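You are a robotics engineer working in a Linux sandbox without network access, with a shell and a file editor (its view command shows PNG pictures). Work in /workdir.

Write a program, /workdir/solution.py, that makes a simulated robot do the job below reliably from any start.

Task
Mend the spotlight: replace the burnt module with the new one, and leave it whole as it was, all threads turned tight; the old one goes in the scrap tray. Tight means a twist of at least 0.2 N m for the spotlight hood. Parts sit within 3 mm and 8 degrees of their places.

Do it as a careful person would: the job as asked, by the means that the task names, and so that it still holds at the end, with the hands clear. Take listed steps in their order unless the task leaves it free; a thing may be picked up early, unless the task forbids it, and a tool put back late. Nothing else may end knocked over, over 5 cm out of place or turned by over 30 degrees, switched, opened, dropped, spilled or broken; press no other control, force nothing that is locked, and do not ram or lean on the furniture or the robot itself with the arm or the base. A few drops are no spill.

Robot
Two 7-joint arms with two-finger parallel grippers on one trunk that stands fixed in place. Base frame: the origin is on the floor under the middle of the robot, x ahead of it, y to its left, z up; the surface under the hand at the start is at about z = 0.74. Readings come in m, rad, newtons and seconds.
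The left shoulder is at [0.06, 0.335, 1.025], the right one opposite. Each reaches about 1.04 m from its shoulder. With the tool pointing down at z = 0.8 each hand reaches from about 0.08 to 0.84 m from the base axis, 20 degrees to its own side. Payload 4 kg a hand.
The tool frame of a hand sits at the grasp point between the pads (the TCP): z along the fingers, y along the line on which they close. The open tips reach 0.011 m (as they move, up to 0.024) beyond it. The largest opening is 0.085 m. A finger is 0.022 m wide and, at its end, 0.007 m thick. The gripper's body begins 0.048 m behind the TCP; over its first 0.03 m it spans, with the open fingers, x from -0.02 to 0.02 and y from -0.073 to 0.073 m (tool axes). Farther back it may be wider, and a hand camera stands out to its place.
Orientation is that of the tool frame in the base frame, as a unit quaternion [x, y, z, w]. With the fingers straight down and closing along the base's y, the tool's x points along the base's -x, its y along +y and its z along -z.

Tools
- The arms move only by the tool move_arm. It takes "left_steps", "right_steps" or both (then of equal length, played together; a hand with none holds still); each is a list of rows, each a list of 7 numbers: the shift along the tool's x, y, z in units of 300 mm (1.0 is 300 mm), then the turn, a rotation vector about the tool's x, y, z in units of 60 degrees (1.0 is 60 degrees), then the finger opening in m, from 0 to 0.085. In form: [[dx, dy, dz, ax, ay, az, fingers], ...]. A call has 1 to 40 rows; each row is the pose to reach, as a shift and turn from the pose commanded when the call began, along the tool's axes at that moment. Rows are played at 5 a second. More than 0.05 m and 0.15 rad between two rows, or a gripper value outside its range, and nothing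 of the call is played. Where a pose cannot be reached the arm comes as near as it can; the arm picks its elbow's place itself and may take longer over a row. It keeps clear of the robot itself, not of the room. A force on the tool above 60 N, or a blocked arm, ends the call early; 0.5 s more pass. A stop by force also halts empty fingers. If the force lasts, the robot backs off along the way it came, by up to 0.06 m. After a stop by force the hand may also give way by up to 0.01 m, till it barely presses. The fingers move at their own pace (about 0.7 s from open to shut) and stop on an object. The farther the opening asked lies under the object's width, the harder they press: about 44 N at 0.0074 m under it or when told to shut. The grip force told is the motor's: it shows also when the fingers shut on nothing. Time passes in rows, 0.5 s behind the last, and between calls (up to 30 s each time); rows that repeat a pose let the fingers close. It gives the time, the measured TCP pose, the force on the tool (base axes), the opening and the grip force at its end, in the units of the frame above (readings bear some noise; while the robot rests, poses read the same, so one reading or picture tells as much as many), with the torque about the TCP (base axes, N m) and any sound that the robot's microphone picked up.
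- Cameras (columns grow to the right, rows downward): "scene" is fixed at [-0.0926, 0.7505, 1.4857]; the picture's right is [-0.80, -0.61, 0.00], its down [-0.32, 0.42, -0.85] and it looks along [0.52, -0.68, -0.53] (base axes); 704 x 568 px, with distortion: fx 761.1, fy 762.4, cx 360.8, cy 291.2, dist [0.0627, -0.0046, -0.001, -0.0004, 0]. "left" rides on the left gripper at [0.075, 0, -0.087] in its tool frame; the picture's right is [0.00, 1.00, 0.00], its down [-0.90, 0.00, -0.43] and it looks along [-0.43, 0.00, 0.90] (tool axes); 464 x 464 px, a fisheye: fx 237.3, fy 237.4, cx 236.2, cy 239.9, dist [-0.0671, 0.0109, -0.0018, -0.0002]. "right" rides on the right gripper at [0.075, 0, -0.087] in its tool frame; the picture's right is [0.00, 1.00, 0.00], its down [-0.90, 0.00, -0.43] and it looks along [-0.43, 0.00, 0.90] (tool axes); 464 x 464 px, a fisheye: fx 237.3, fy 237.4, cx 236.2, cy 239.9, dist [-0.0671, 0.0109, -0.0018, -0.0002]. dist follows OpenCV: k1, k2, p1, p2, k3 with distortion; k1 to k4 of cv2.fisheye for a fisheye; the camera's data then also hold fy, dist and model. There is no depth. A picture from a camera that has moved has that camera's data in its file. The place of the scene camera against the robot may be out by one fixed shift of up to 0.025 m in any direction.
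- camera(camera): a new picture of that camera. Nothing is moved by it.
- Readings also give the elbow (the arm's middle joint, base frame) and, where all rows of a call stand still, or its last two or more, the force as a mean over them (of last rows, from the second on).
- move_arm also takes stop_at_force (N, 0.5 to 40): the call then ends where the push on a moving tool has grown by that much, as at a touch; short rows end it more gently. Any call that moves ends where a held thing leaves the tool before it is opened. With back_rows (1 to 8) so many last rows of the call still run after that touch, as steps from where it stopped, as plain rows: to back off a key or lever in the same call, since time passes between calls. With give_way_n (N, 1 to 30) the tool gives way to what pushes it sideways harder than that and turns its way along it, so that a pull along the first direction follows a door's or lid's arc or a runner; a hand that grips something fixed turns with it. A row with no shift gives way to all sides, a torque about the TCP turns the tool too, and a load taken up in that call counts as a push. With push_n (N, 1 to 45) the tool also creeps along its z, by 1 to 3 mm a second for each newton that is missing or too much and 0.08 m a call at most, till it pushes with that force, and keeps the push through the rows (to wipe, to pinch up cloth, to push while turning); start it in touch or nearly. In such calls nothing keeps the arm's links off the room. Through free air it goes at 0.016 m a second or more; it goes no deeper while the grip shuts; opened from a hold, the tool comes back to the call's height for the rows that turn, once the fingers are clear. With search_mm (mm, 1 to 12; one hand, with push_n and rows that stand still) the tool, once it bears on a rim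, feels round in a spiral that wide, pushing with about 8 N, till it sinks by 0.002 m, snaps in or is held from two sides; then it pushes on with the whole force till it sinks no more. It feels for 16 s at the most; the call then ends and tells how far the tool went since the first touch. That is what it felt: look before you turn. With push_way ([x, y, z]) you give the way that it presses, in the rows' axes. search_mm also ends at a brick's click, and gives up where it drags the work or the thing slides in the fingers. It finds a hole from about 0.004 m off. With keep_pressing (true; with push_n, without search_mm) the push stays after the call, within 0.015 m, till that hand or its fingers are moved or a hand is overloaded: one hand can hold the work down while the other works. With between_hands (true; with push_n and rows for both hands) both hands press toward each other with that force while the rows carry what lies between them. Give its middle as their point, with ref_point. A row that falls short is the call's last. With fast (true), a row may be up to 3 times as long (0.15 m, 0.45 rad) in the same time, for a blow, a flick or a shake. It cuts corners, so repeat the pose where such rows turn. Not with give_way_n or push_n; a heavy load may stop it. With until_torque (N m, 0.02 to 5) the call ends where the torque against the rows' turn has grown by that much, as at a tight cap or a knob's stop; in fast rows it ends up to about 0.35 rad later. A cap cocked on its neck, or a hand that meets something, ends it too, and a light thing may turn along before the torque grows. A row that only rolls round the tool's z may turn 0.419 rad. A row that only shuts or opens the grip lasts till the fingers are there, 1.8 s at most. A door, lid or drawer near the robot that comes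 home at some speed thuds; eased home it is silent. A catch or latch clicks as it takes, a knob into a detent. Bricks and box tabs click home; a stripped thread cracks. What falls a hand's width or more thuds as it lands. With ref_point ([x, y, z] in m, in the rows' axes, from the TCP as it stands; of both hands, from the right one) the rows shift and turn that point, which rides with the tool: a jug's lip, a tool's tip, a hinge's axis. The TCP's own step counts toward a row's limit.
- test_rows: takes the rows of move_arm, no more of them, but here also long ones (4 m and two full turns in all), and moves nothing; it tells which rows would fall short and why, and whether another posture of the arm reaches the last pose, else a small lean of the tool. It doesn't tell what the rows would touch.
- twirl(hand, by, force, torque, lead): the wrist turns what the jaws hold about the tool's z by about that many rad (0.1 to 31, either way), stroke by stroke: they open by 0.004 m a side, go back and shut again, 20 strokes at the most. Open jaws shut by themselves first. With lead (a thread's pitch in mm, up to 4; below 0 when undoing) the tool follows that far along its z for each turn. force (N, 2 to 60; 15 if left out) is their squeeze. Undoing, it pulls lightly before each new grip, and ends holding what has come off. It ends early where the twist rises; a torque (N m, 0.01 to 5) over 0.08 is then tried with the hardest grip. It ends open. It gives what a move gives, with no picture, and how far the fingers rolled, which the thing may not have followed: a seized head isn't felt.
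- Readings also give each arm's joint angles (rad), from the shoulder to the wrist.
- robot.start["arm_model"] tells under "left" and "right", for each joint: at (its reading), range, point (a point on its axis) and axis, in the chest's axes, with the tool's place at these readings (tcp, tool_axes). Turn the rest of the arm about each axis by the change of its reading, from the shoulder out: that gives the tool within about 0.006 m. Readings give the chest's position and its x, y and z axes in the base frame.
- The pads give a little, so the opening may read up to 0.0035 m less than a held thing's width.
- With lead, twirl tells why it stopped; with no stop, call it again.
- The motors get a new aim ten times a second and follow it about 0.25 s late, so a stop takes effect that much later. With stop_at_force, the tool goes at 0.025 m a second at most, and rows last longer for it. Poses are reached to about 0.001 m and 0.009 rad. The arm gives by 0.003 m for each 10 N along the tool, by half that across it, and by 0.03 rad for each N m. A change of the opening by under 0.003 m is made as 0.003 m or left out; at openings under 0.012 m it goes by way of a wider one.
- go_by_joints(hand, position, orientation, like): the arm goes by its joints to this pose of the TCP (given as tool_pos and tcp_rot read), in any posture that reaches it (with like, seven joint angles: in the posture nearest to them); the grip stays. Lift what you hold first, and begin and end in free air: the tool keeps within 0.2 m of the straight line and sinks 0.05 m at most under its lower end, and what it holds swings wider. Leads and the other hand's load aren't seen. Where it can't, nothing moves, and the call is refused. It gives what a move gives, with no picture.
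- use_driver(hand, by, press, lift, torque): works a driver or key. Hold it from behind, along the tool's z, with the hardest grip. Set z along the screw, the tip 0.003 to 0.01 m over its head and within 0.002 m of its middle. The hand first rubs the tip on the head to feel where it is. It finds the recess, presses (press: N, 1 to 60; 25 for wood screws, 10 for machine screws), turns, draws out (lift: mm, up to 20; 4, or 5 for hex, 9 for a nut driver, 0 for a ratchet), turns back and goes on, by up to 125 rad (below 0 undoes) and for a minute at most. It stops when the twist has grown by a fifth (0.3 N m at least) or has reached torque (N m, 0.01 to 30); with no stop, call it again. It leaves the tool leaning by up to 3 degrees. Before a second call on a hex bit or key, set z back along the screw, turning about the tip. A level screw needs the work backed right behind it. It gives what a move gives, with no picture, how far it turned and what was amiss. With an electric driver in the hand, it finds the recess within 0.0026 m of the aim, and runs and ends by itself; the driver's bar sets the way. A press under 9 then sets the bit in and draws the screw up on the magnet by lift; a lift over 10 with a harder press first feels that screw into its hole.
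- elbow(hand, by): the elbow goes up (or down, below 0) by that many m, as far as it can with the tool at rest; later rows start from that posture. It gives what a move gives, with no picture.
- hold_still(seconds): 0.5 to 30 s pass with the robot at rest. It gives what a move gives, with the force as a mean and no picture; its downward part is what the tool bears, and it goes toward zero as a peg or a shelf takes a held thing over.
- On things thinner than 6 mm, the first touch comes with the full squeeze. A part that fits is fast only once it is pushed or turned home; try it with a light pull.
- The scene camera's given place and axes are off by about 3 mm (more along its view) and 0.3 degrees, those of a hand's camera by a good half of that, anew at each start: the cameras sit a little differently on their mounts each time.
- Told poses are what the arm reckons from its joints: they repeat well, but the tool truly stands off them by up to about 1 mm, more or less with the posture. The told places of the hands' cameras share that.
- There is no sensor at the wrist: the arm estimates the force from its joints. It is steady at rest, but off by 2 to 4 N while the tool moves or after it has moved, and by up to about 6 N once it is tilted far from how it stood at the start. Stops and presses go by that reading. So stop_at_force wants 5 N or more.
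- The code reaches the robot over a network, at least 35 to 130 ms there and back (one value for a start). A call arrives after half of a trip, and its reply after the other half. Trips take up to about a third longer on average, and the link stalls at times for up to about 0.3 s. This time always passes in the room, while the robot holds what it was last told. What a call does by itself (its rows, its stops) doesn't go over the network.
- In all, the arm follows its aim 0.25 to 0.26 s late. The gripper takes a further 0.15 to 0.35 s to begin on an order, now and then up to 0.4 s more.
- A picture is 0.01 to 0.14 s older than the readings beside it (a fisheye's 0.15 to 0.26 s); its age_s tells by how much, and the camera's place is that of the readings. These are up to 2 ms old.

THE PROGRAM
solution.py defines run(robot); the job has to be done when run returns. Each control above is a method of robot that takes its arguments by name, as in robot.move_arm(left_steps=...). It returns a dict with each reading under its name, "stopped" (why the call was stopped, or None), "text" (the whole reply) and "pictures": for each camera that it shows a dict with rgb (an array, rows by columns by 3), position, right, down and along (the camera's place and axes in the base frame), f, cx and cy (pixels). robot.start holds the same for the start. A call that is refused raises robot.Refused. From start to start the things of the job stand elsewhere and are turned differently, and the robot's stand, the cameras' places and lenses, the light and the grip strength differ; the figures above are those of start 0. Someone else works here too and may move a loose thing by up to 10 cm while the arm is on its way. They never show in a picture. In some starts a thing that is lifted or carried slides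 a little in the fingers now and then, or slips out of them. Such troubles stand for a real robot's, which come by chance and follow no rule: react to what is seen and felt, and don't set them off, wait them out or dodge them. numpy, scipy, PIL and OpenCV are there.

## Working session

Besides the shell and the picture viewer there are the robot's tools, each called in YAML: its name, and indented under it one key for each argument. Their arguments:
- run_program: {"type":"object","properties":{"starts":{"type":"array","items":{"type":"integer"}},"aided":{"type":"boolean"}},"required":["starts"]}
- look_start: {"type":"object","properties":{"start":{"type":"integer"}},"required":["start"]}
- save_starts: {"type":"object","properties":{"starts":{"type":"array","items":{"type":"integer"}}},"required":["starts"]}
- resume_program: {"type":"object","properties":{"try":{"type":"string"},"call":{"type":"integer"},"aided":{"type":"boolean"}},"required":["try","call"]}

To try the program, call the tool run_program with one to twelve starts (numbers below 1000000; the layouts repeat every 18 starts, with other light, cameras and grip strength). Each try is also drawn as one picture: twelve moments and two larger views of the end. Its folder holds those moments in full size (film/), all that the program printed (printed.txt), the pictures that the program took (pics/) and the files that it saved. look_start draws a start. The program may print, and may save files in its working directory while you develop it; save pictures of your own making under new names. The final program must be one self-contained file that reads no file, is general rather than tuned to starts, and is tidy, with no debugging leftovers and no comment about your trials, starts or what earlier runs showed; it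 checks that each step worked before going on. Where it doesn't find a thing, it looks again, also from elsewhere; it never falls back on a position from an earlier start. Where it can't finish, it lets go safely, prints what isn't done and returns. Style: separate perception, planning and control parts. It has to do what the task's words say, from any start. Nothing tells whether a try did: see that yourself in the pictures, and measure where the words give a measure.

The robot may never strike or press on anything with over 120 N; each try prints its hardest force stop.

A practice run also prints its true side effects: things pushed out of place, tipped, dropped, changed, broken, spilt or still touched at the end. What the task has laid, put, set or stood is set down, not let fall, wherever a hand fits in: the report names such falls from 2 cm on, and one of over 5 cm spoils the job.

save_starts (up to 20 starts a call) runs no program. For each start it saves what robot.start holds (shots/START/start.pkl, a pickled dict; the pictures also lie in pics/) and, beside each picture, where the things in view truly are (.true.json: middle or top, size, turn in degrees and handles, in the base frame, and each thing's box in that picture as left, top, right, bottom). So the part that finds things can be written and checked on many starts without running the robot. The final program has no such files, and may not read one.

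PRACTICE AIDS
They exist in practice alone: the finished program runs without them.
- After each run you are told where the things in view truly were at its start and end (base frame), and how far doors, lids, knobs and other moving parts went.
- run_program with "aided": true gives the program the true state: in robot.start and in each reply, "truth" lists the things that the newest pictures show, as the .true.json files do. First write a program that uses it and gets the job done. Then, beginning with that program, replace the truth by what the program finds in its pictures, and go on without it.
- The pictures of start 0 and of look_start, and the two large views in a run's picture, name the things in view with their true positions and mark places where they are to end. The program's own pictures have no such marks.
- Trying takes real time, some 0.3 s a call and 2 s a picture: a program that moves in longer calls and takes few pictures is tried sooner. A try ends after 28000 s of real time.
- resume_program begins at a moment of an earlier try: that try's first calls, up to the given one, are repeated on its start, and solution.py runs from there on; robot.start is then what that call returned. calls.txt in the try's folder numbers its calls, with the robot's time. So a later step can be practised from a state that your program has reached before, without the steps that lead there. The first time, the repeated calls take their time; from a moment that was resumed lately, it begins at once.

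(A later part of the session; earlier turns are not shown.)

```bash
cd /workdir; cat dev/src/e_job.py
```

```text
# ======================================================================================================
# The job
# ======================================================================================================

ATTEMPTS = 8
LOOKOUTS = (0.54, 0.18, rad(18)), (0.36, 0.17, 0.0), (0.50, 0.42, rad(12))    # x, y to the arm's own side, lean
NUDGES = [(0, 0, 0), (0, 0, 0), (1, 0, 0), (-1, 0, 0), (0, 1, 0), (0, -1, 0), (0, 0, 3), (0, 0, -3), (0, 0, 0)]  # mm, degrees
TIGHT = 0.45       # N m: well over the twist that is asked for, as the arm only estimates it
STROKES = 14


class Job:
    def __init__(self, robot):
        self.arms = Link(robot).arms
        self.bench = None
        self.worker = self.holder = None
        self.first_heading = self.working_heading = None
        self.holding = self.opened = self.tight = self.scrapped = False

    @property
    def mended(self):
        return self.opened and self.tight and self.bench.stack == [BODY, NEW, OPTICS, HOOD]

    @property
    def turned(self):
        return self.first_heading is not None and abs(wrap(self.bench.lamp.heading - self.first_heading)) > rad(8)

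    def left_to_do(self):
        replaced = self.bench is not None and NEW in self.bench.stack
        steps = [("replace the module", replaced), ("close the lamp and tighten its hood", self.mended),
                 ("turn the lamp back", not self.turned), ("put the burnt module in the tray", self.scrapped)]
        return [step for step, done in steps if not done]

    def attempt(self):
        """Take stock, and do what is left of the job."""
        if self.opened:
            self.inspect(held=False)
            self.find_loose_parts()
        else:
            self.find_things()
        if not self.mended:
            self.make_ready()
            self.mend()
            self.release_lamp()
        if self.turned:
            self.turn_lamp(self.first_heading)
        self.scrap()

    # Looking ------------------------------------------------------------------------------------------

    def survey(self):
        """Yield the views of the table so far, each time from one more pair of places."""
        views = []
        for x, y, lean in LOOKOUTS:
            waiting = list(self.arms.values())
            for arm in 2 * waiting:
                if arm in waiting:
                    with suppress(Trouble):
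                        arm.take_posture(Pose(np.array([x, y * arm.side.sign, 1.03]), 0.0, lean))
                        waiting.remove(arm)
            views += [arm.look() for arm in self.arms.values()]
            yield views

    def find_things(self):
        for views in self.survey():
            lamp, tray, module = find_lamp(views), find_tray(views, *WORKSPACE), find_loose(views, NEW, *WORKSPACE)
            if lamp and tray and module is not None:
                break
        else:
            raise Trouble("the lamp, the new module and the tray were not all found")
        self.bench = Bench(lamp, tray, [BODY, OLD, OPTICS, HOOD], {NEW: module})
        self.bench.bare, self.bench.border = map_table(views, self.bench.posts())
        if self.first_heading is None:
            self.first_heading = lamp.heading
        side, self.working_heading = self.bench.choose_roles()
        self.worker, self.holder = self.arms[side], self.arms[OTHER[side]]

    def find_loose_parts(self):
        bench = self.bench
        wanted = [part for part in (OLD, NEW, OPTICS, HOOD) if part not in bench.stack]
        self.worker.withdraw()
        for views in self.survey():
            found = {part: find_loose(views, part, *WORKSPACE) for part in wanted}
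            missing = [part for part in wanted if found[part] is None]
            if not missing:
                break
        bench.tray = find_tray(views, *WORKSPACE) or bench.tray
        bench.places = {part: bench.ground(foot) for part, foot in found.items() if foot is not None} | {
            bench.stack[-1]: bench.places[bench.stack[-1]]}
        if set(missing) - {OLD}:
            raise Trouble("not found: " + ", ".join(part.name for part in missing))

    def circle_lamp(self):
        """Views of the lamp from three sides."""
        arm = self.worker
        poses = [arm.side.pose(at(self.bench.lamp.axis, TRAVEL), roll) for roll in rad([50, 170, 290])]
        if abs(poses[-1].yaw - arm.aim.yaw) < abs(poses[0].yaw - arm.aim.yaw):
            poses.reverse()
        views = []
        for pose in poses:
            arm.travel(pose, opening=0.085)
            views.append(arm.look())
        return views

    def calibrate_camera(self, views, axis):
        offset, misfit = calibrate(views, axis)
        if misfit < 0.001:
            self.worker.camera_offset, self.worker.calibrated = offset, True
            for view in views:
                view.correct(offset)

    def inspect(self, held=True):
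        """See which part is on top of the lamp, and return whether it is seated.  Unless the lamp has been held
        since the last look, its place is taken anew."""
        bench = self.bench
        for attempt in range(4):
            views = self.circle_lamp()
            found = find_top(views, bench.lamp.axis)
            if found and not self.worker.calibrated:
                self.calibrate_camera(views, found[1])
                found = find_top(views, bench.lamp.axis)
            heading = found and find_heading(views, found[1])
            if self.worker.calibrated and heading is not None:
                break
            foot = find_in_lamp(views[-1:], bench.stack[-1], bench.lamp.axis, 0.13)
            if not found and foot is not None:
                bench.lamp = replace(bench.lamp, axis=at(foot, TABLE))
                if not self.opened:
                    raise Trouble("the lamp has been moved")
        else:
            raise Trouble("the lamp could not be made out")
        top, foot = found
        seated = foot[2] < top.seat + top.play
        anew = not held or seated and top in (BODY, HOOD)
        bench.lamp = Lamp(at(foot, TABLE) if anew else bench.lamp.axis, heading)
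        bench.note_top(top, foot)
        self.track(views)
        return seated and apart(foot, bench.lamp.axis) < 0.003

    def track(self, views):
        """Take note of the loose parts that the views show in a new place."""
        bench = self.bench
        for part in bench.loose:
            if find_loose(views, part, bench.places[part], 0.012) is None:
                foot = find_loose(views, part, bench.places[part], 0.12, least=0.75)
                if foot is not None and apart(foot, bench.lamp.axis) > BODY.radius + part.radius:
                    bench.places[part] = bench.ground(foot)

    def sight(self, arm, part):
        """Look at a loose part and note its place.  Return the view and how far the part was from its old place."""
        view, before = arm.look(), self.bench.places[part]
        foot = find_loose([view], part, before, 0.015)
        if foot is None:
            arm.travel(arm.aim.level(max(TRAVEL, arm.aim.position[2])))
            view = arm.look()
            foot = find_loose([view], part, before, 0.14)
        if foot is None:
            raise Trouble(f"the {part.name} is not where it was")
        self.bench.places[part] = fit_rims([view], part, self.bench.ground(foot))
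        self.track([view])
        return view, apart(self.bench.places[part], before)

    # Handling -----------------------------------------------------------------------------------------

    def straddle(self, arm, part, pose):
        """Come down with the open fingers on either side of a part."""
        arm.travel(pose.level(max(pose.position[2] + 0.015, self.bench.ceiling) + 0.03), opening=part.opening)
        if arm.feel(pose.position[2] - arm.aim.position[2], force=10):
            raise Trouble(f"the fingers met something on their way to the {part.name}")

    def grip(self, arm, part):
        arm.set_fingers(part.squeeze)
        if not arm.holds(2 * part.radius):
            raise Trouble(f"the fingers did not close on the {part.name}")

    def pick_up(self, arm, part, for_lamp=False):
        """Take a loose part, looking on the way whether it is still there.  For the lamp it is taken upright."""
        bench, holes = self.bench, None
        for attempt in range(8):
            foot = bench.places[part]
            cost, pose = (bench.best_grasp(arm.side, part, foot, arm.aim, upright=for_lamp) if holes is None
                          else bench.keyed_grasp(arm.side, holes, arm.aim))
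            if cost > 10 or for_lamp and not bench.leads_to_lamp(arm.side, part, foot):
                raise Trouble(f"the {part.name} lies where the {arm.side.name} hand cannot take it")
            hover = pose.level(max(foot[2] + part.height + 0.05, bench.ceiling + 0.03))
            if attempt and arm.is_at(hover, tolerance=0.012):
                self.straddle(arm, part, pose)
                if self.sight(arm, part)[1] < 0.004 and arm.is_at(pose):
                    break
            else:
                arm.travel(hover, opening=part.opening)
                view, moved = self.sight(arm, part)
                keyed = for_lamp and part is NEW and moved < 0.012
                holes = find_holes(view, bench.places[part]) if keyed else None
        else:
            raise Trouble(f"the {part.name} did not stay in its place")
        self.grip(arm, part)
        arm.note_part(part, fit_rims([arm.look()], part, bench.places.pop(part), 0.005))

    def carry(self, arm, goal, floor=TABLE):
        way = self.bench.route(arm.side, arm.part, arm.aim, goal, floor)
        arm.go(way[0], step=0.01)
        arm.go(*way[1:], pause=False)

    def set_down(self, arm, opening=None):
        """Lower the held part till it stands, and let go of it.  Return whether nothing was in the way."""
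        part, ground = arm.part, self.bench.ground(arm.foot)
        for attempt in range(2):
            arm.feel(ground[2] - 0.006 - arm.foot[2])
            arm.look_at_part()
            if arm.foot[2] < ground[2] + 0.004:
                self.bench.places[part] = at(arm.foot, ground[2])
                arm.release(opening or part.opening, self.bench.ceiling + 0.05)
                return True
        return False

    def park(self, arm, future=None):
        """Put the held part on the table, where it can be taken again."""
        bench, taker = self.bench, self.worker.side
        if arm.part is OLD:
            future, taker = future or bench.turning(self.first_heading), bench.tray_side
        self.track([arm.look()])
        for attempt in range(4):
            self.carry(arm, bench.parking(arm.side, arm.part, arm.aim, future or bench, taker))
            self.track([arm.look()])
            if bench.has_room(arm.foot, 0.055) and self.set_down(arm):
                return
            bench.rule_out(arm.foot)
        raise Trouble(f"something was in the way wherever the {arm.part.name} was to go")

    def shift(self, part, future):
        """Move a loose part to a better place, with the hand that reaches it best."""
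        def cost(arm):
            return (self.bench.best_grasp(arm.side, part, self.bench.places[part], arm.aim)[0]
                    + 0.3 * (arm is self.holder))

        arm = min(self.arms.values(), key=cost)
        self.arms[OTHER[arm.side]].withdraw()
        self.pick_up(arm, part)
        self.park(arm, future)
        if arm is self.holder:
            arm.withdraw()

    def tip(self, fallen):
        """Take a fallen part and put it on free table, tipped towards upright.  Return the arm and the place."""
        bench, part = self.bench, fallen.part
        side, pose, lean = bench.tipping_grasp(fallen)
        arm = self.arms[side]
        self.arms[OTHER[side]].withdraw()
        self.straddle(arm, part, pose)
        self.grip(arm, part)
        bench.places.pop(part, None)
        goal = bench.tipping_place(side, lean)
        arm.travel(replace(goal.level(TRAVEL), lean=pose.lean))
        arm.go(goal.level(TRAVEL), goal.level(bench.ceiling + 0.06))
        if not arm.holds(2 * part.radius):
            raise Trouble(f"the {part.name} slipped in the fingers")
        for attempt in range(3):
            if arm.position[2] > TABLE + 0.05 or not attempt:
                arm.feel(TABLE + 0.01 - arm.aim.position[2])
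        place = arm.position + 0.012 * arm.frame[:, 2]
        arm.release(part.opening, TRAVEL)
        arm.go(replace(arm.aim, lean=0.0))
        return arm, place

    # The lamp as a whole ------------------------------------------------------------------------------

    def make_ready(self):
        """Clear the way, turn the lamp's box towards the holding hand and hold it."""
        bench = self.bench
        future = bench.turning(self.working_heading, self.holder.side)
        for part in bench.loose:
            if future.is_in_the_way(part) or part is not OLD and not future.is_handy(
                    self.worker.side, part, bench.places[part]):
                self.shift(part, future)
        self.holder.withdraw()
        seated = self.inspect(held=False)
        if seated and HOOD in bench.stack and abs(wrap(self.working_heading - bench.lamp.heading)) > rad(4):
            self.turn_lamp(self.working_heading)
        self.hold_lamp()

    def turn_lamp(self, heading):
        """Turn the shut lamp on the table by its hood."""
        arm, bench = self.worker, self.bench
        turn = wrap(heading - bench.lamp.heading)
        future = bench.turning(heading)
        for part in bench.loose:
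            if future.is_in_the_way(part):
                self.shift(part, future)
        pose = arm.side.grasp(HOOD, at(bench.lamp.axis, HOOD.seat), np.mean(ROLLS)).turned(-turn / 2)
        self.straddle(arm, HOOD, pose)
        self.grip(arm, HOOD)
        arm.go(pose.turned(turn), turn=0.1)
        arm.release(HOOD.opening, TRAVEL)
        self.inspect(held=False)
        if abs(wrap(heading - bench.lamp.heading)) > rad(6):
            self.tight = self.tight and turn < 0
            raise Trouble("the lamp did not turn with its hood")

    def hold_lamp(self):
        arm, lamp = self.holder, self.bench.lamp
        self.worker.travel(self.worker.side.pose(at(lamp.axis, TRAVEL), np.mean(STROKE)))
        pose = arm.side.hold(lamp)
        arm.travel(pose.backed(0.07), opening=HOLD_OPENING)
        foot = find_in_lamp([self.worker.look()], self.bench.stack[-1], lamp.axis, 0.004)
        if foot is None:
            raise Trouble("the lamp has been moved")
        self.holding = True
        if arm.move(pose, step=0.005, stop_at_force=12):
            raise Trouble("the fingers met something on their way to the lamp's box")
        arm.set_fingers(0.0)
        if not arm.holds(BOX_WIDTH):
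            raise Trouble("the fingers did not close on the lamp's box")
        self.bench.taken = arm.side.spheres(pose, BOX_WIDTH)

    def release_lamp(self):
        arm = self.holder
        self.holding, self.bench.taken = False, None
        arm.go(arm.aim.backed(0.07), opening=HOLD_OPENING, step=0.02)
        arm.withdraw()

    # Opening and closing ------------------------------------------------------------------------------

    def mend(self):
        """Take parts out down to the bare pins and put parts in up to the hood.  One that sits badly is redone."""
        bench = self.bench
        for step in range(16):
            seated = self.inspect(held=step > 0)
            top = bench.stack[-1]
            if set(bench.missing) - {OLD}:
                raise Trouble("no longer in the lamp: " + ", ".join(part.name for part in bench.missing))
            if OLD in bench.stack or not seated or top is HOOD and not self.tight:
                self.take_out(top)
            elif top is not HOOD:
                self.put_in(bench.next_part)
            else:
                return
        raise Trouble("the parts did not stay in their seats")

    def stroke_ends(self):
        """The yaws at which a stroke that loosens the hood begins and ends."""
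        return sorted(self.worker.side.pose(self.bench.lamp.axis, roll).yaw for roll in STROKE)

    def take_out(self, part):
        arm, bench = self.worker, self.bench
        foot = bench.places[part]
        cost, pose = bench.best_grasp(arm.side, part, foot, arm.aim, upright=True)
        if cost > 10:
            raise Trouble(f"the {part.name} is out of reach")
        self.straddle(arm, part, replace(pose, yaw=self.stroke_ends()[0]) if part is HOOD else pose)
        self.grip(arm, part)
        if part is HOOD:
            self.unscrew(foot[2] - HOOD.seat)
        arm.note_part(part, arm.position - part.grip * UP)
        del bench.places[bench.stack.pop()]
        self.park(arm)

    def unscrew(self, risen):
        """Turn the gripped hood till it follows a light pull."""
        arm = self.worker
        self.opened, self.tight = True, False
        first, last = self.stroke_ends()
        rise = PITCH * (last - first) / (2 * np.pi)
        for stroke in range(STROKES):
            arm.go(Pose(arm.aim.position + rise * UP, last))
            risen += rise
            if risen > THREAD_LENGTH - rise / 2:
                turned = arm.aim
                if not arm.feel(0.006, force=8):
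                    return
                arm.move(turned)
            arm.go(replace(arm.aim, yaw=first), opening=0.068)
            self.grip(arm, HOOD)
        raise Trouble("the hood does not come off")

    def put_in(self, part):
        arm, bench = self.worker, self.bench
        beneath = bench.stack[-1]
        target = at(bench.lamp.axis + bench.places[beneath], 0.0) / 2 + (beneath.top + 0.006) * UP
        self.pick_up(arm, part, for_lamp=True)
        if part is NEW:
            yaw = bench.seating_yaw(arm.side, arm.aim.yaw + bench.lamp.pins - find_holes(arm.look(), arm.foot))
        elif part is HOOD:
            yaw = self.stroke_ends()[1]
        else:
            yaw = bench.best_grasp(arm.side, part, at(target, part.seat), arm.aim, upright=True)[1].yaw
        self.carry(arm, Pose(at(target, part.seat + part.grip), yaw))
        self.seat(target, part.seat + THREAD_LENGTH * (part is HOOD))
        bench.stack.append(part)
        if part is HOOD:
            self.screw_on()
        arm.release(part.opening, TRAVEL)

    def seat(self, target, rest):
        """Line the held part up at a target and lower it to the height at which it rests.  Where it stops short,
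        try again a little to the side."""
        arm, part = self.worker, self.worker.part
        view = arm.look_at_part()
        for x, y, turn in NUDGES:
            yaw = arm.aim.yaw
            if part is NEW:
                yaw += wrap(self.bench.lamp.pins - find_holes(view, arm.foot), np.pi) + rad(turn)
            arm.settle(target + np.array([x, y, 0]) / 1000, yaw)
            arm.feel(rest - 0.005 - arm.foot[2], force=10 if part is NEW else 7)
            arm.look_at_part()
            if arm.foot[2] < rest + (0.003 if part is HOOD else part.play):
                return
            gap = arm.foot[2] - rest
            arm.go(arm.aim.shifted((target[2] - arm.foot[2]) * UP), step=0.01)
            view = arm.look_at_part()
        if gap > 0.004:
            raise Trouble(f"the {part.name} does not go into its seat")
        arm.feel(rest - 0.005 - arm.foot[2])

    def screw_on(self):
        """Turn the held hood down its thread, and tighten it."""
        arm = self.worker
        arm.part = None
        last, first = self.stroke_ends()
        start = Pose(at(self.bench.lamp.axis, HOOD.seat + HOOD.grip + THREAD_LENGTH / 2), first)
        for stroke in range(STROKES):
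            sink = PITCH * (arm.aim.yaw - last) / (2 * np.pi)
            stopped = arm.move(Pose(arm.aim.position - sink * UP, last), turn=0.1, until_torque=0.4)
            arm.go(start, opening=0.068)
            slack = arm.twist
            self.grip(arm, HOOD)
            if stopped and self.tighten(slack):
                self.tight = True
                return
        raise Trouble("the hood's thread does not take")

    def tighten(self, slack):
        """Turn on in small steps.  Return whether the twist rose far enough over its slack reading."""
        arm, twists = self.worker, [0.0]
        for step in range(30):
            arm.move(arm.aim.turned(-0.015))
            twists.append(arm.twist - slack)
            if np.mean(twists[-2:]) > TIGHT:
                return True
        return False

    # Tidying up ---------------------------------------------------------------------------------------

    def scrap(self):
        bench = self.bench
        arm = self.arms[bench.tray_side]
        if OLD not in bench.loose:
            raise Trouble(f"the {OLD.name} was not found")
        if not bench.tray.contains(bench.places[OLD]):
            if bench.best_grasp(arm.side, OLD, bench.places[OLD], arm.aim)[0] > 10:
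                self.shift(OLD, bench)
            self.arms[OTHER[arm.side]].withdraw()
            self.pick_up(arm, OLD)
            self.carry_to_tray(arm)
            if not self.set_down(arm, opening=0.054):
                raise Trouble("something is in the way in the tray")
            self.sight(arm, OLD)
        self.scrapped = bench.tray.contains(bench.places[OLD])
        if not self.scrapped:
            raise Trouble(f"the {OLD.name} is not in the tray")

    def carry_to_tray(self, arm):
        bench = self.bench
        for attempt in range(4):
            centre = bench.ground(bench.tray.centre)
            pose = bench.best_grasp(arm.side, OLD, centre, arm.aim)[1]
            if pose is None:
                raise Trouble("the tray is out of reach")
            self.carry(arm, pose, floor=TRAY_RIM)
            tray = find_tray([arm.look()], centre, 0.12)
            if tray is None:
                raise Trouble("the tray is not where it was")
            bench.tray = tray
            if apart(tray.centre, centre) < 0.012:
                return
        raise Trouble("the tray did not stay in its place")

    def let_go(self):
        """Set down what is held and take both hands clear, the one on the lamp's box last."""
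        for arm in sorted(self.arms.values(), key=lambda arm: arm is self.holder):
            with suppress(Trouble):
                if arm.part:
                    self.park(arm)
            with suppress(Trouble):
                if arm.part:
                    arm.feel(TABLE - arm.foot[2])
            with suppress(Trouble):
                if arm is self.holder and self.holding:
                    self.release_lamp()
                elif arm.aim.position[2] < TRAVEL:
                    arm.release(min(0.085, max(arm.opening, arm.width + 0.015)), TRAVEL)
                arm.withdraw()


def run(robot):
    job = Job(robot)
    for attempt in range(ATTEMPTS):
        try:
            job.attempt()
        except Trouble as trouble:
            print(f"Interrupted: {trouble}.")
        job.let_go()
        if not job.left_to_do():
            print("The spotlight is mended, and the burnt module is in the scrap tray.")
            return
    print("Not done: " + "; ".join(job.left_to_do()) + ".")
```

```bash
cd /workdir; cat dev/src/x_dev.py dev/src/x_states.py dev/ev.py dev/show.py dev/scan.py; cat runs/017_start4/dev.txt | cut -c1-200 | head -120
```

```text
import pickle, traceback, functools, sys
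np.set_printoptions(suppress=True, precision=4, linewidth=200)
class Dev:
    known={}; seen={}; log=[]; calls=[]; n=0; link=None; out=None; depth=0; job=None
NAME={HOOD:'spotlight hood',OPTICS:'reflector',REFLECTOR:'reflector',LENS:'spotlight lens',OLD:'burnt module',NEW:'module'}
def say(*a):
    print('%4.0f #%-3d'%(Dev.link.readings['time'] if Dev.link else 0,Dev.n),'  '*Dev.depth,*a,file=Dev.out,flush=True)
def tfoot(part):
    T=Dev.known
    try:
        if part is BODY: b=T['spotlight body']; return at(np.array(b['centre'])-0.0335*unit(rad(b['yaw']+90)),TABLE)
        if part is OPTICS: t=T['spotlight lens']; return at(t['centre'],t['foot_top_z'][1]-0.031)
        t=T[NAME[part]]; return at(t['centre'],t['foot_top_z'][0])
    except KeyError: return np.full(3,np.nan)
def err(foot,part): return np.round(1000*(foot-tfoot(part)),1)
_call=Link.call
def call(s,control,**kw):
    Dev.link=s
    try: rep=_call(s,control,**kw)
    except Trouble as t: say('REFUSED',t); raise
    Dev.n+=1
    Dev.seen={t['name']:t for t in rep.get('truth',[]) if 'centre' in t}; Dev.known.update(Dev.seen)
    read={k:v for k,v in s.readings.items() if k not in('pictures','truth','text','arm_model')}
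    ex=[l for l in rep['text'].split('\n') if not l.startswith(('left','right','chest','time','taken','stopped: stopped in row','stopped in row'))]
    if ex: say('!!',ex)
    if rep['stopped'] and 'as much as was asked' not in rep['stopped']: say('STOP',rep['stopped'])
    tag='/'.join(f.name for f in traceback.extract_stack() if f.name not in('call','wrapped','look','run','_run','<module>','attempt') and f.filename==traceback.extract_stack()[-1].filename)
    Dev.calls.append(dict(n=Dev.n,control=control,read=read,truth=Dev.seen,stopped=rep['stopped'],tag=tag))
    if control=='camera' and kw['camera']!='scene':
        arm=s.arms[LEFT if kw['camera']=='left' else RIGHT]
        Dev.log.append(dict(n=Dev.n,tag=tag,cam=kw['camera'],read=read,truth=Dev.seen,known=dict(Dev.known),off=arm.camera_offset))
    return rep
Link.call=call
def short(x):
    return x.name if isinstance(x,(Part,Side)) else x.side.name if isinstance(x,Arm) else '%s y%.0f l%.0f'%(np.round(x.position,3),np.degrees(x.yaw),np.degrees(x.lean)) if isinstance(x,Pose) else '' if isinstance(x,(Bench,list)) else (x.part.name,x.centre,x.axis) if isinstance(x,Fallen) else x
def trace(cls,name,after=None,enter=True):
    f=getattr(cls,name)
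    def wrapped(s,*a,**k):
        if enter: say(name,*map(short,a))
        Dev.depth+=1
        try: r=f(s,*a,**k)
        except Trouble as t: say('TROUBLE in',name,t); raise
        finally: Dev.depth-=1
        if after: say(' ->',name,*after(s,r,*a))
        return r
    setattr(cls,name,wrapped)
def a_inspect(s,r,*a):
    b=s.bench; top=b.stack[-1]; T=Dev.known
    return top.name,r,'dz %.1f'%(1000*(b.places[top][2]-top.seat)),'err',err(b.places[top],top),'off axis',np.round(1000*(b.places[top]-b.lamp.axis)[:2],1),'axis',b.lamp.axis[:2],'hd %.1f'%np.degrees(b.lamp.heading),T.get('spotlight body',{}).get('yaw',np.nan)+90
def a_part(s,r,*a):
    t=Dev.known.get(NAME[s.part],{}); x=()
    if s.part is NEW: x=('holes err %.1f'%np.degrees(wrap(find_holes(r,s.foot)-rad(t.get('yaw',np.nan)),np.pi)),)
    return (s.part.name,'foot',s.foot,'err',err(s.foot,s.part),'in hand',np.round(1000*s.part_offset,1),'tilt',t.get('tilt'),*x)
for n in 'tip find_loose_parts make_ready turn_lamp hold_lamp release_lamp take_out unscrew put_in pick_up carry set_down shift seat screw_on scrap let_go'.split(): trace(Job,n)
trace(Job,'find_things',lambda s,r:(s.worker.side.name,np.degrees([s.bench.lamp.heading,s.working_heading]),err(s.bench.lamp.axis,BODY),err(s.bench.places[NEW],NEW)))
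trace(Job,'inspect',a_inspect,False)
trace(Job,'calibrate_camera',lambda s,r,*a:(s.worker.calibrated,1000*s.worker.camera_offset),False)
trace(Job,'sight',lambda s,r,arm,part:(part.name,'moved %.1f'%(1000*r[1]),s.bench.places[part],'err',err(s.bench.places[part],part)),False)
trace(Job,'tighten',lambda s,r,slack:(r,slack,[round(c['read'][s.worker.side.name+'_wrist_torque'][2]-slack,2) for c in Dev.calls[-30:] if 'tighten' in c['tag']],[c['truth']['spotlight hood']['yaw']-c['truth']['spotlight body']['yaw'] for c in Dev.calls[-30:] if 'tighten' in c['tag'] and 'spotlight hood' in c['truth'] and 'spotlight body' in c['truth']]))
trace(Arm,'look_at_part',a_part,False)
_run=run
def run(robot):
    Dev.out=open('dev.txt','w')
    try: _run(robot)
    except Exception: traceback.print_exc(file=Dev.out); print('CRASH',traceback.format_exc()[-400:])
    finally:
        say('end',[(n,t['centre'],t['yaw'],t['tilt']) for n,t in Dev.known.items()])
        pickle.dump(Dev.log,open('log.pkl','wb')); pickle.dump(Dev.calls,open('calls.pkl','wb'))

NAME[REFLECTOR]='reflector'; NAME[LENS]='spotlight lens'
def circle3(arm,p):
    vs=[]
    poses=[arm.side.pose(at(p,0.86),r) for r in rad([50,170,290])]
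    for pose in poses:
        arm.travel(pose,opening=0.085); vs.append(arm.look())
    return vs
def run(robot):
    Dev.out=open('dev.txt','w')
    try:
        job=Job(robot); Dev.link=job.arms[LEFT].link
        W,H=job.arms[RIGHT],job.arms[LEFT]
        H.aim=replace(H.aim,lean=HOLD_LEAN); H.adopt_measured_pose(); H.opening=0.0
        W.aim=replace(W.aim,yaw=W.side.pose(W.position,rad(170)).yaw); W.adopt_measured_pose()
        job.worker,job.holder=W,H
        W.look()
        H.go(H.aim.backed(0.07),opening=HOLD_OPENING,step=0.02); H.withdraw(); W.withdraw()
        views=next(job.survey())
        T=Dev.known; b=T['spotlight body']
        job.bench=B=Bench(Lamp(tfoot(BODY),rad(b['yaw']+90)),find_tray(views,*WORKSPACE),[BODY],{p:at(tfoot(p),TABLE) for p in (OLD,NEW,OPTICS,HOOD)})
        B.bare,B.border=map_table(views,B.posts())
        job.first_heading=B.lamp.heading
        say(B.places)
        # separate the lens
        f=B.places[OPTICS]; H.withdraw()
        c,pose=B.best_grasp(RIGHT,OPTICS,f,W.aim,upright=True); pose=pose.level(TABLE+0.018+0.0265)
        job.straddle(W,LENS,pose); job.grip(W,LENS); W.note_part(LENS,f+0.018*UP); B.places[REFLECTOR]=B.places.pop(OPTICS)
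        RIMS[LENS]=[(0.0235,0.013,WHOLE)]; LOOKS[LENS]=[("lens",0.013,0,0.019,0.9)]; RIMS[REFLECTOR]=[(0.0235,0.022,WHOLE)]; LOOKS[REFLECTOR]=[("not table",0.022,0.02,0.023,0.9)]
        job.track=lambda views:None
        job.park(W)
        for part in (LENS,REFLECTOR,NEW,HOOD,OLD):
            axis=UP.copy(); arm=W
            for k in range(5 if part is not OLD else 3):
                if k==0: arm=W; H.withdraw(); p=B.places[part]
                circle3(arm,p); t=Dev.known[NAME[part]]
                say(part.name,k,t['centre'],t['tilt'],t['foot_top_z'],'axis',axis)
                if k in (1,2):
                    arm.withdraw()
                    for n,v in enumerate(job.survey()):
                        if n==(2 if part in (REFLECTOR,) and k==1 else 0): break
                    for a in job.arms.values(): a.withdraw()
                if k==4 or part is OLD and k==2: break
                # pretend so that it goes round
                tilt=t['tilt']; flat=tilt<30 or tilt>150
                fal=Fallen(part,np.array(t['centre']),-UP if flat else h)
                B.places.pop(part,None)
                try: arm,p=job.tip(fal)
                except Trouble as e: say('T',e); job.let_go(); break
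                h=-unit(arm.aim.yaw)
            p=np.array(Dev.known[NAME[part]]['centre']); B.places[part]=at(p,TABLE)
    except Exception: traceback.print_exc(file=Dev.out); print('CRASH',traceback.format_exc()[-400:])
    finally: pickle.dump(Dev.log,open('log.pkl','wb')); pickle.dump(Dev.calls,open('calls.pkl','wb'))
import pickle,glob,time,sys,collections,json,os
for f in 'a_common b_perception c_planning d_control e_job'.split(): exec(open(f'/workdir/dev/src/{f}.py').read())
np.set_printoptions(suppress=True,precision=3,linewidth=200)
from PIL import Image
def logs(pat='012_*'):
    for r in sorted(glob.glob('/workdir/runs/'+pat)):
        try: L=pickle.load(open(r+'/log.pkl','rb'))
        except FileNotFoundError: continue
        F=sorted((x[:-4] for x in glob.glob(r+'/pics/*.png') if not os.path.basename(x).startswith('000') and 'scene' not in x),key=lambda x:int(os.path.basename(x).split('_')[0]))
        for i,e in enumerate(L):
            if 'pic' not in e:
                f=F[i]; assert f.endswith(e['cam']); e['file']=f; e['pic']=json.load(open(f+'.json')); e['pic']['rgb']=np.array(Image.open(f+'.png').convert('RGB'))
        yield r.split('/')[-1],L
def frame(e): return Rotation.from_quat(e['read'][e['cam']+'_tcp_rot']).as_matrix()
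def tcp(e): return np.array(e['read'][e['cam']+'_tool_pos'])
def tlamp(T):
    b=T['spotlight body']; d=rad(b['yaw']+90); return Lamp(at(np.array(b['centre'])-0.0335*unit(d),TABLE),d)
Z=np.zeros(3)
def V(e,off=None): return View(e['pic'],frame(e),e.get('off',Z) if off is None else off)
def calib(L):
    es=[e for e in L if e['tag']=='calib']
    return (es[0]['cam'],*calibrate([V(e) for e in es],tlamp(es[0]['known']).axis+[0.002,-0.001,0]))
NAME={HOOD:'spotlight hood',OPTICS:'reflector',REFLECTOR:'reflector',LENS:'spotlight lens',OLD:'burnt module',NEW:'module'}
def tfoot(T,part):
    if part is OPTICS: t=T['spotlight lens']; return at(t['centre'],t['foot_top_z'][1]-0.031)
    t=T[NAME[part]]; return at(t['centre'],t['foot_top_z'][0])
# usage: show.py out cols scale crop run:n,n,n ...
import sys,glob,os,pickle
from PIL import Image,ImageDraw
out,cols,scale,crop=sys.argv[1],int(sys.argv[2]),float(sys.argv[3]),eval(sys.argv[4])
ims=[]
for a in sys.argv[5:]:
    run,ns=a.split(':'); r='/workdir/runs/'+run
    L=pickle.load(open(r+'/log.pkl','rb'))
    F=sorted((x for x in glob.glob(r+'/pics/*.png') if not os.path.basename(x).startswith('000') and 'scene' not in x),key=lambda x:int(os.path.basename(x).split('_')[0]))
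    for n in ns.split(','):
        if '-' in n: lo,hi=map(int,n.split('-'))
        else: lo=hi=int(n)
        for e,f in zip(L,F):
            if lo<=e['n']<=hi:
                m=Image.open(f).convert('RGB')
                if crop: m=m.crop(crop)
                m=m.resize((int(m.width*scale),int(m.height*scale)),Image.LANCZOS)
                ImageDraw.Draw(m).text((3,3),f"{run} #{e['n']} {e['cam'][0]} {'/'.join(e['tag'].split('/')[-2:])}",fill=(255,255,0)); ims.append(m)
w,h=ims[0].size; W=Image.new('RGB',(w*min(cols,len(ims)),h*((len(ims)+cols-1)//cols)))
for i,m in enumerate(ims): W.paste(m,(w*(i%cols),h*(i//cols)))
W.save(out)
import pickle,glob,sys,re,numpy as np
for r in sorted(glob.glob('/workdir/runs/'+sys.argv[1]),key=lambda r:(r.split('/')[-1][:3],int(r.split('start')[-1]))):
    try: T=open(r+'/dev.txt').read().split('\n'); C=pickle.load(open(r+'/calls.pkl','rb'))
    except FileNotFoundError: continue
    seats=[];cur=None
    for l in T:
        if re.search(r'#\d+ +seat ',l): seats.append(0); cur=True
        elif cur and 'look_at_part' in l: seats[-1]+=1
        elif cur and 'STOP' not in l: cur=None
    errs=[max(map(abs,map(float,m.group(1).split()[:2]))) for l in T if 'inspect' in l for m in [re.search(r'err \[([^\]]*)\]',l)] if m]
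    dz=[float(re.search(r'dz (\S+)',l).group(1)) for l in T if '-> inspect' in l]
    tw=[l.split('tighten ')[1].split('] [')[0] for l in T if '-> tighten' in l]
    tw=[(t.split()[0][0],t.count(',')+1,t.split(',')[-2:]) for t in tw]
    free=[(max(np.linalg.norm(c['read'][s+'_wrist_force']) for s in('left','right')),c['n']) for c in C]
    print(r.split('/')[-1],T[1].split('find_things')[-1][:22],'seat looks',[s//2 for s in seats],'insp err %.1f'%np.nanmax(errs or [0]),'dz %.1f..%.1f'%(min(dz or [0]),max(dz or [0])),'F %.0f #%d'%max(free),tw,'shift',sum('shift' in l for l in T),'TR',sum('TROUBLE' in l for l in T),[l[10:90] for l in T if '!!' in l or 'REFUSED' in l][:3])
 290 #11   {Part(name='burnt module', radius=0.021, height=0.014, seat=0.808, grip=0.0228, opening=0.062, squeeze=0.033, play=0.0035): array([ 0.545, -0.1  ,  0.74 ]), Part(name='new module', radius=0
 305 #17   carry right [ 0.65  -0.295  0.766] y-6 l0
 310 #20   set_down right
 317 #22      -> look_at_part lens foot [ 0.6501 -0.2955  0.7405] err [-0.9  0.5  0.5] in hand [-0.2  0.2 25.8] tilt 0
 329 #29   lens 0 [0.651, -0.296, 0.746] 0 [0.74, 0.753] axis [0. 0. 1.]
 329 #29   tip ('lens', array([ 0.651, -0.296,  0.746]), array([-0., -0., -1.]))
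 372 #44   lens 1 [0.437, -0.202, 0.763] 93 [0.734, 0.793] axis [0. 0. 1.]
 399 #55   tip ('lens', array([ 0.437, -0.202,  0.763]), array([-0.1191,  0.9929, -0.    ]))
 437 #69   lens 2 [0.438, -0.209, 0.754] 160 [0.738, 0.77] axis [0. 0. 1.]
 464 #80   tip ('lens', array([ 0.438, -0.209,  0.754]), array([-0., -0., -1.]))
 503 #94   lens 3 [0.441, -0.198, 0.763] 93 [0.731, 0.795] axis [0. 0. 1.]
 503 #94   tip ('lens', array([ 0.441, -0.198,  0.763]), array([-0.1191,  0.9929, -0.    ]))
 542 #109  lens 4 [0.438, -0.207, 0.746] 0 [0.74, 0.753] axis [0. 0. 1.]
 556 #116  reflector 0 [0.71, -0.222, 0.751] 0 [0.74, 0.762] axis [0. 0. 1.]
 556 #116  tip ('reflector', array([ 0.71 , -0.222,  0.751]), array([-0., -0., -1.]))
 599 #131  reflector 1 [0.526, -0.281, 0.764] 90 [0.731, 0.796] axis [0. 0. 1.]
 637 #150  tip ('reflector', array([ 0.526, -0.281,  0.764]), array([ 0.0867,  0.9962, -0.    ]))
 674 #164  reflector 2 [0.517, -0.284, 0.76] 155 [0.736, 0.783] axis [0. 0. 1.]
 701 #175  tip ('reflector', array([ 0.517, -0.284,  0.76 ]), array([-0., -0., -1.]))
 741 #189  reflector 3 [0.52, -0.275, 0.764] 90 [0.733, 0.794] axis [0. 0. 1.]
 741 #189  tip ('reflector', array([ 0.52 , -0.275,  0.764]), array([ 0.0867,  0.9962, -0.    ]))
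 780 #204  reflector 4 [0.512, -0.287, 0.751] 0 [0.74, 0.762] axis [0. 0. 1.]
 794 #211  new module 0 [0.45, -0.104, 0.747] 0 [0.74, 0.754] axis [0. 0. 1.]
 794 #211  tip ('new module', array([ 0.45 , -0.104,  0.747]), array([-0., -0., -1.]))
 835 #226  new module 1 [0.367, -0.277, 0.761] 90 [0.736, 0.786] axis [0. 0. 1.]
 862 #237  tip ('new module', array([ 0.367, -0.277,  0.761]), array([ 0.0441,  0.999 , -0.    ]))
 900 #251  new module 2 [0.367, -0.291, 0.747] 180 [0.74, 0.754] axis [0. 0. 1.]
 928 #262  tip ('new module', array([ 0.367, -0.291,  0.747]), array([-0., -0., -1.]))
 967 #276  new module 3 [0.374, -0.276, 0.761] 90 [0.739, 0.783] axis [0. 0. 1.]
 967 #276  tip ('new module', array([ 0.374, -0.276,  0.761]), array([ 0.0441,  0.999 , -0.    ]))
1007 #291  new module 4 [0.368, -0.283, 0.747] 0 [0.74, 0.754] axis [0. 0. 1.]
1021 #298  hood 0 [0.604, -0.191, 0.767] 0 [0.74, 0.795] axis [0. 0. 1.]
1021 #298  tip ('hood', array([ 0.604, -0.191,  0.767]), array([-0., -0., -1.]))
1059 #313  hood 1 [0.423, -0.027, 0.769] 90 [0.729, 0.809] axis [0. 0. 1.]
1086 #324  tip ('hood', array([ 0.423, -0.027,  0.769]), array([-0.484 ,  0.8751, -0.    ]))
1120 #338  hood 2 [0.42, -0.031, 0.777] 155 [0.735, 0.819] axis [0. 0. 1.]
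1146 #349  tip ('hood', array([ 0.42 , -0.031,  0.777]), array([-0., -0., -1.]))
1182 #363  hood 3 [0.443, 0.177, 0.769] 90 [0.731, 0.807] axis [0. 0. 1.]
1182 #363  tip ('hood', array([0.443, 0.177, 0.769]), array([-0.1661, -0.9861, -0.    ]))
1216 #378  hood 4 [0.443, 0.21, 0.767] 0 [0.74, 0.795] axis [0. 0. 1.]
1234 #387  burnt module 0 [0.545, -0.1, 0.747] 0 [0.74, 0.754] axis [0. 0. 1.]
1234 #387  tip ('burnt module', array([ 0.545, -0.1  ,  0.747]), array([-0., -0., -1.]))
1277 #402  burnt module 1 [0.481, -0.069, 0.761] 90 [0.735, 0.787] axis [0. 0. 1.]
1305 #413  tip ('burnt module', array([ 0.481, -0.069,  0.761]), array([-0.3496,  0.9369, -0.    ]))
1343 #427  burnt module 2 [0.483, -0.081, 0.747] 180 [0.74, 0.754] axis [0. 0. 1.]
```

```bash
cd /workdir; python3 dev/show.py dev/a.png 6 1.0 "(120,100,360,340)" 017_start4:24-29,39-44,64-69,89-94,111-116,126-131,159-164,184-189; python3 dev/show.py dev/b.png 6 1.0 "(120,100,360,340)" 017_start4:221-226,246-251,308-313,333-338,397-402,422-427,373-378,286-291
```

```text
(no output)
```

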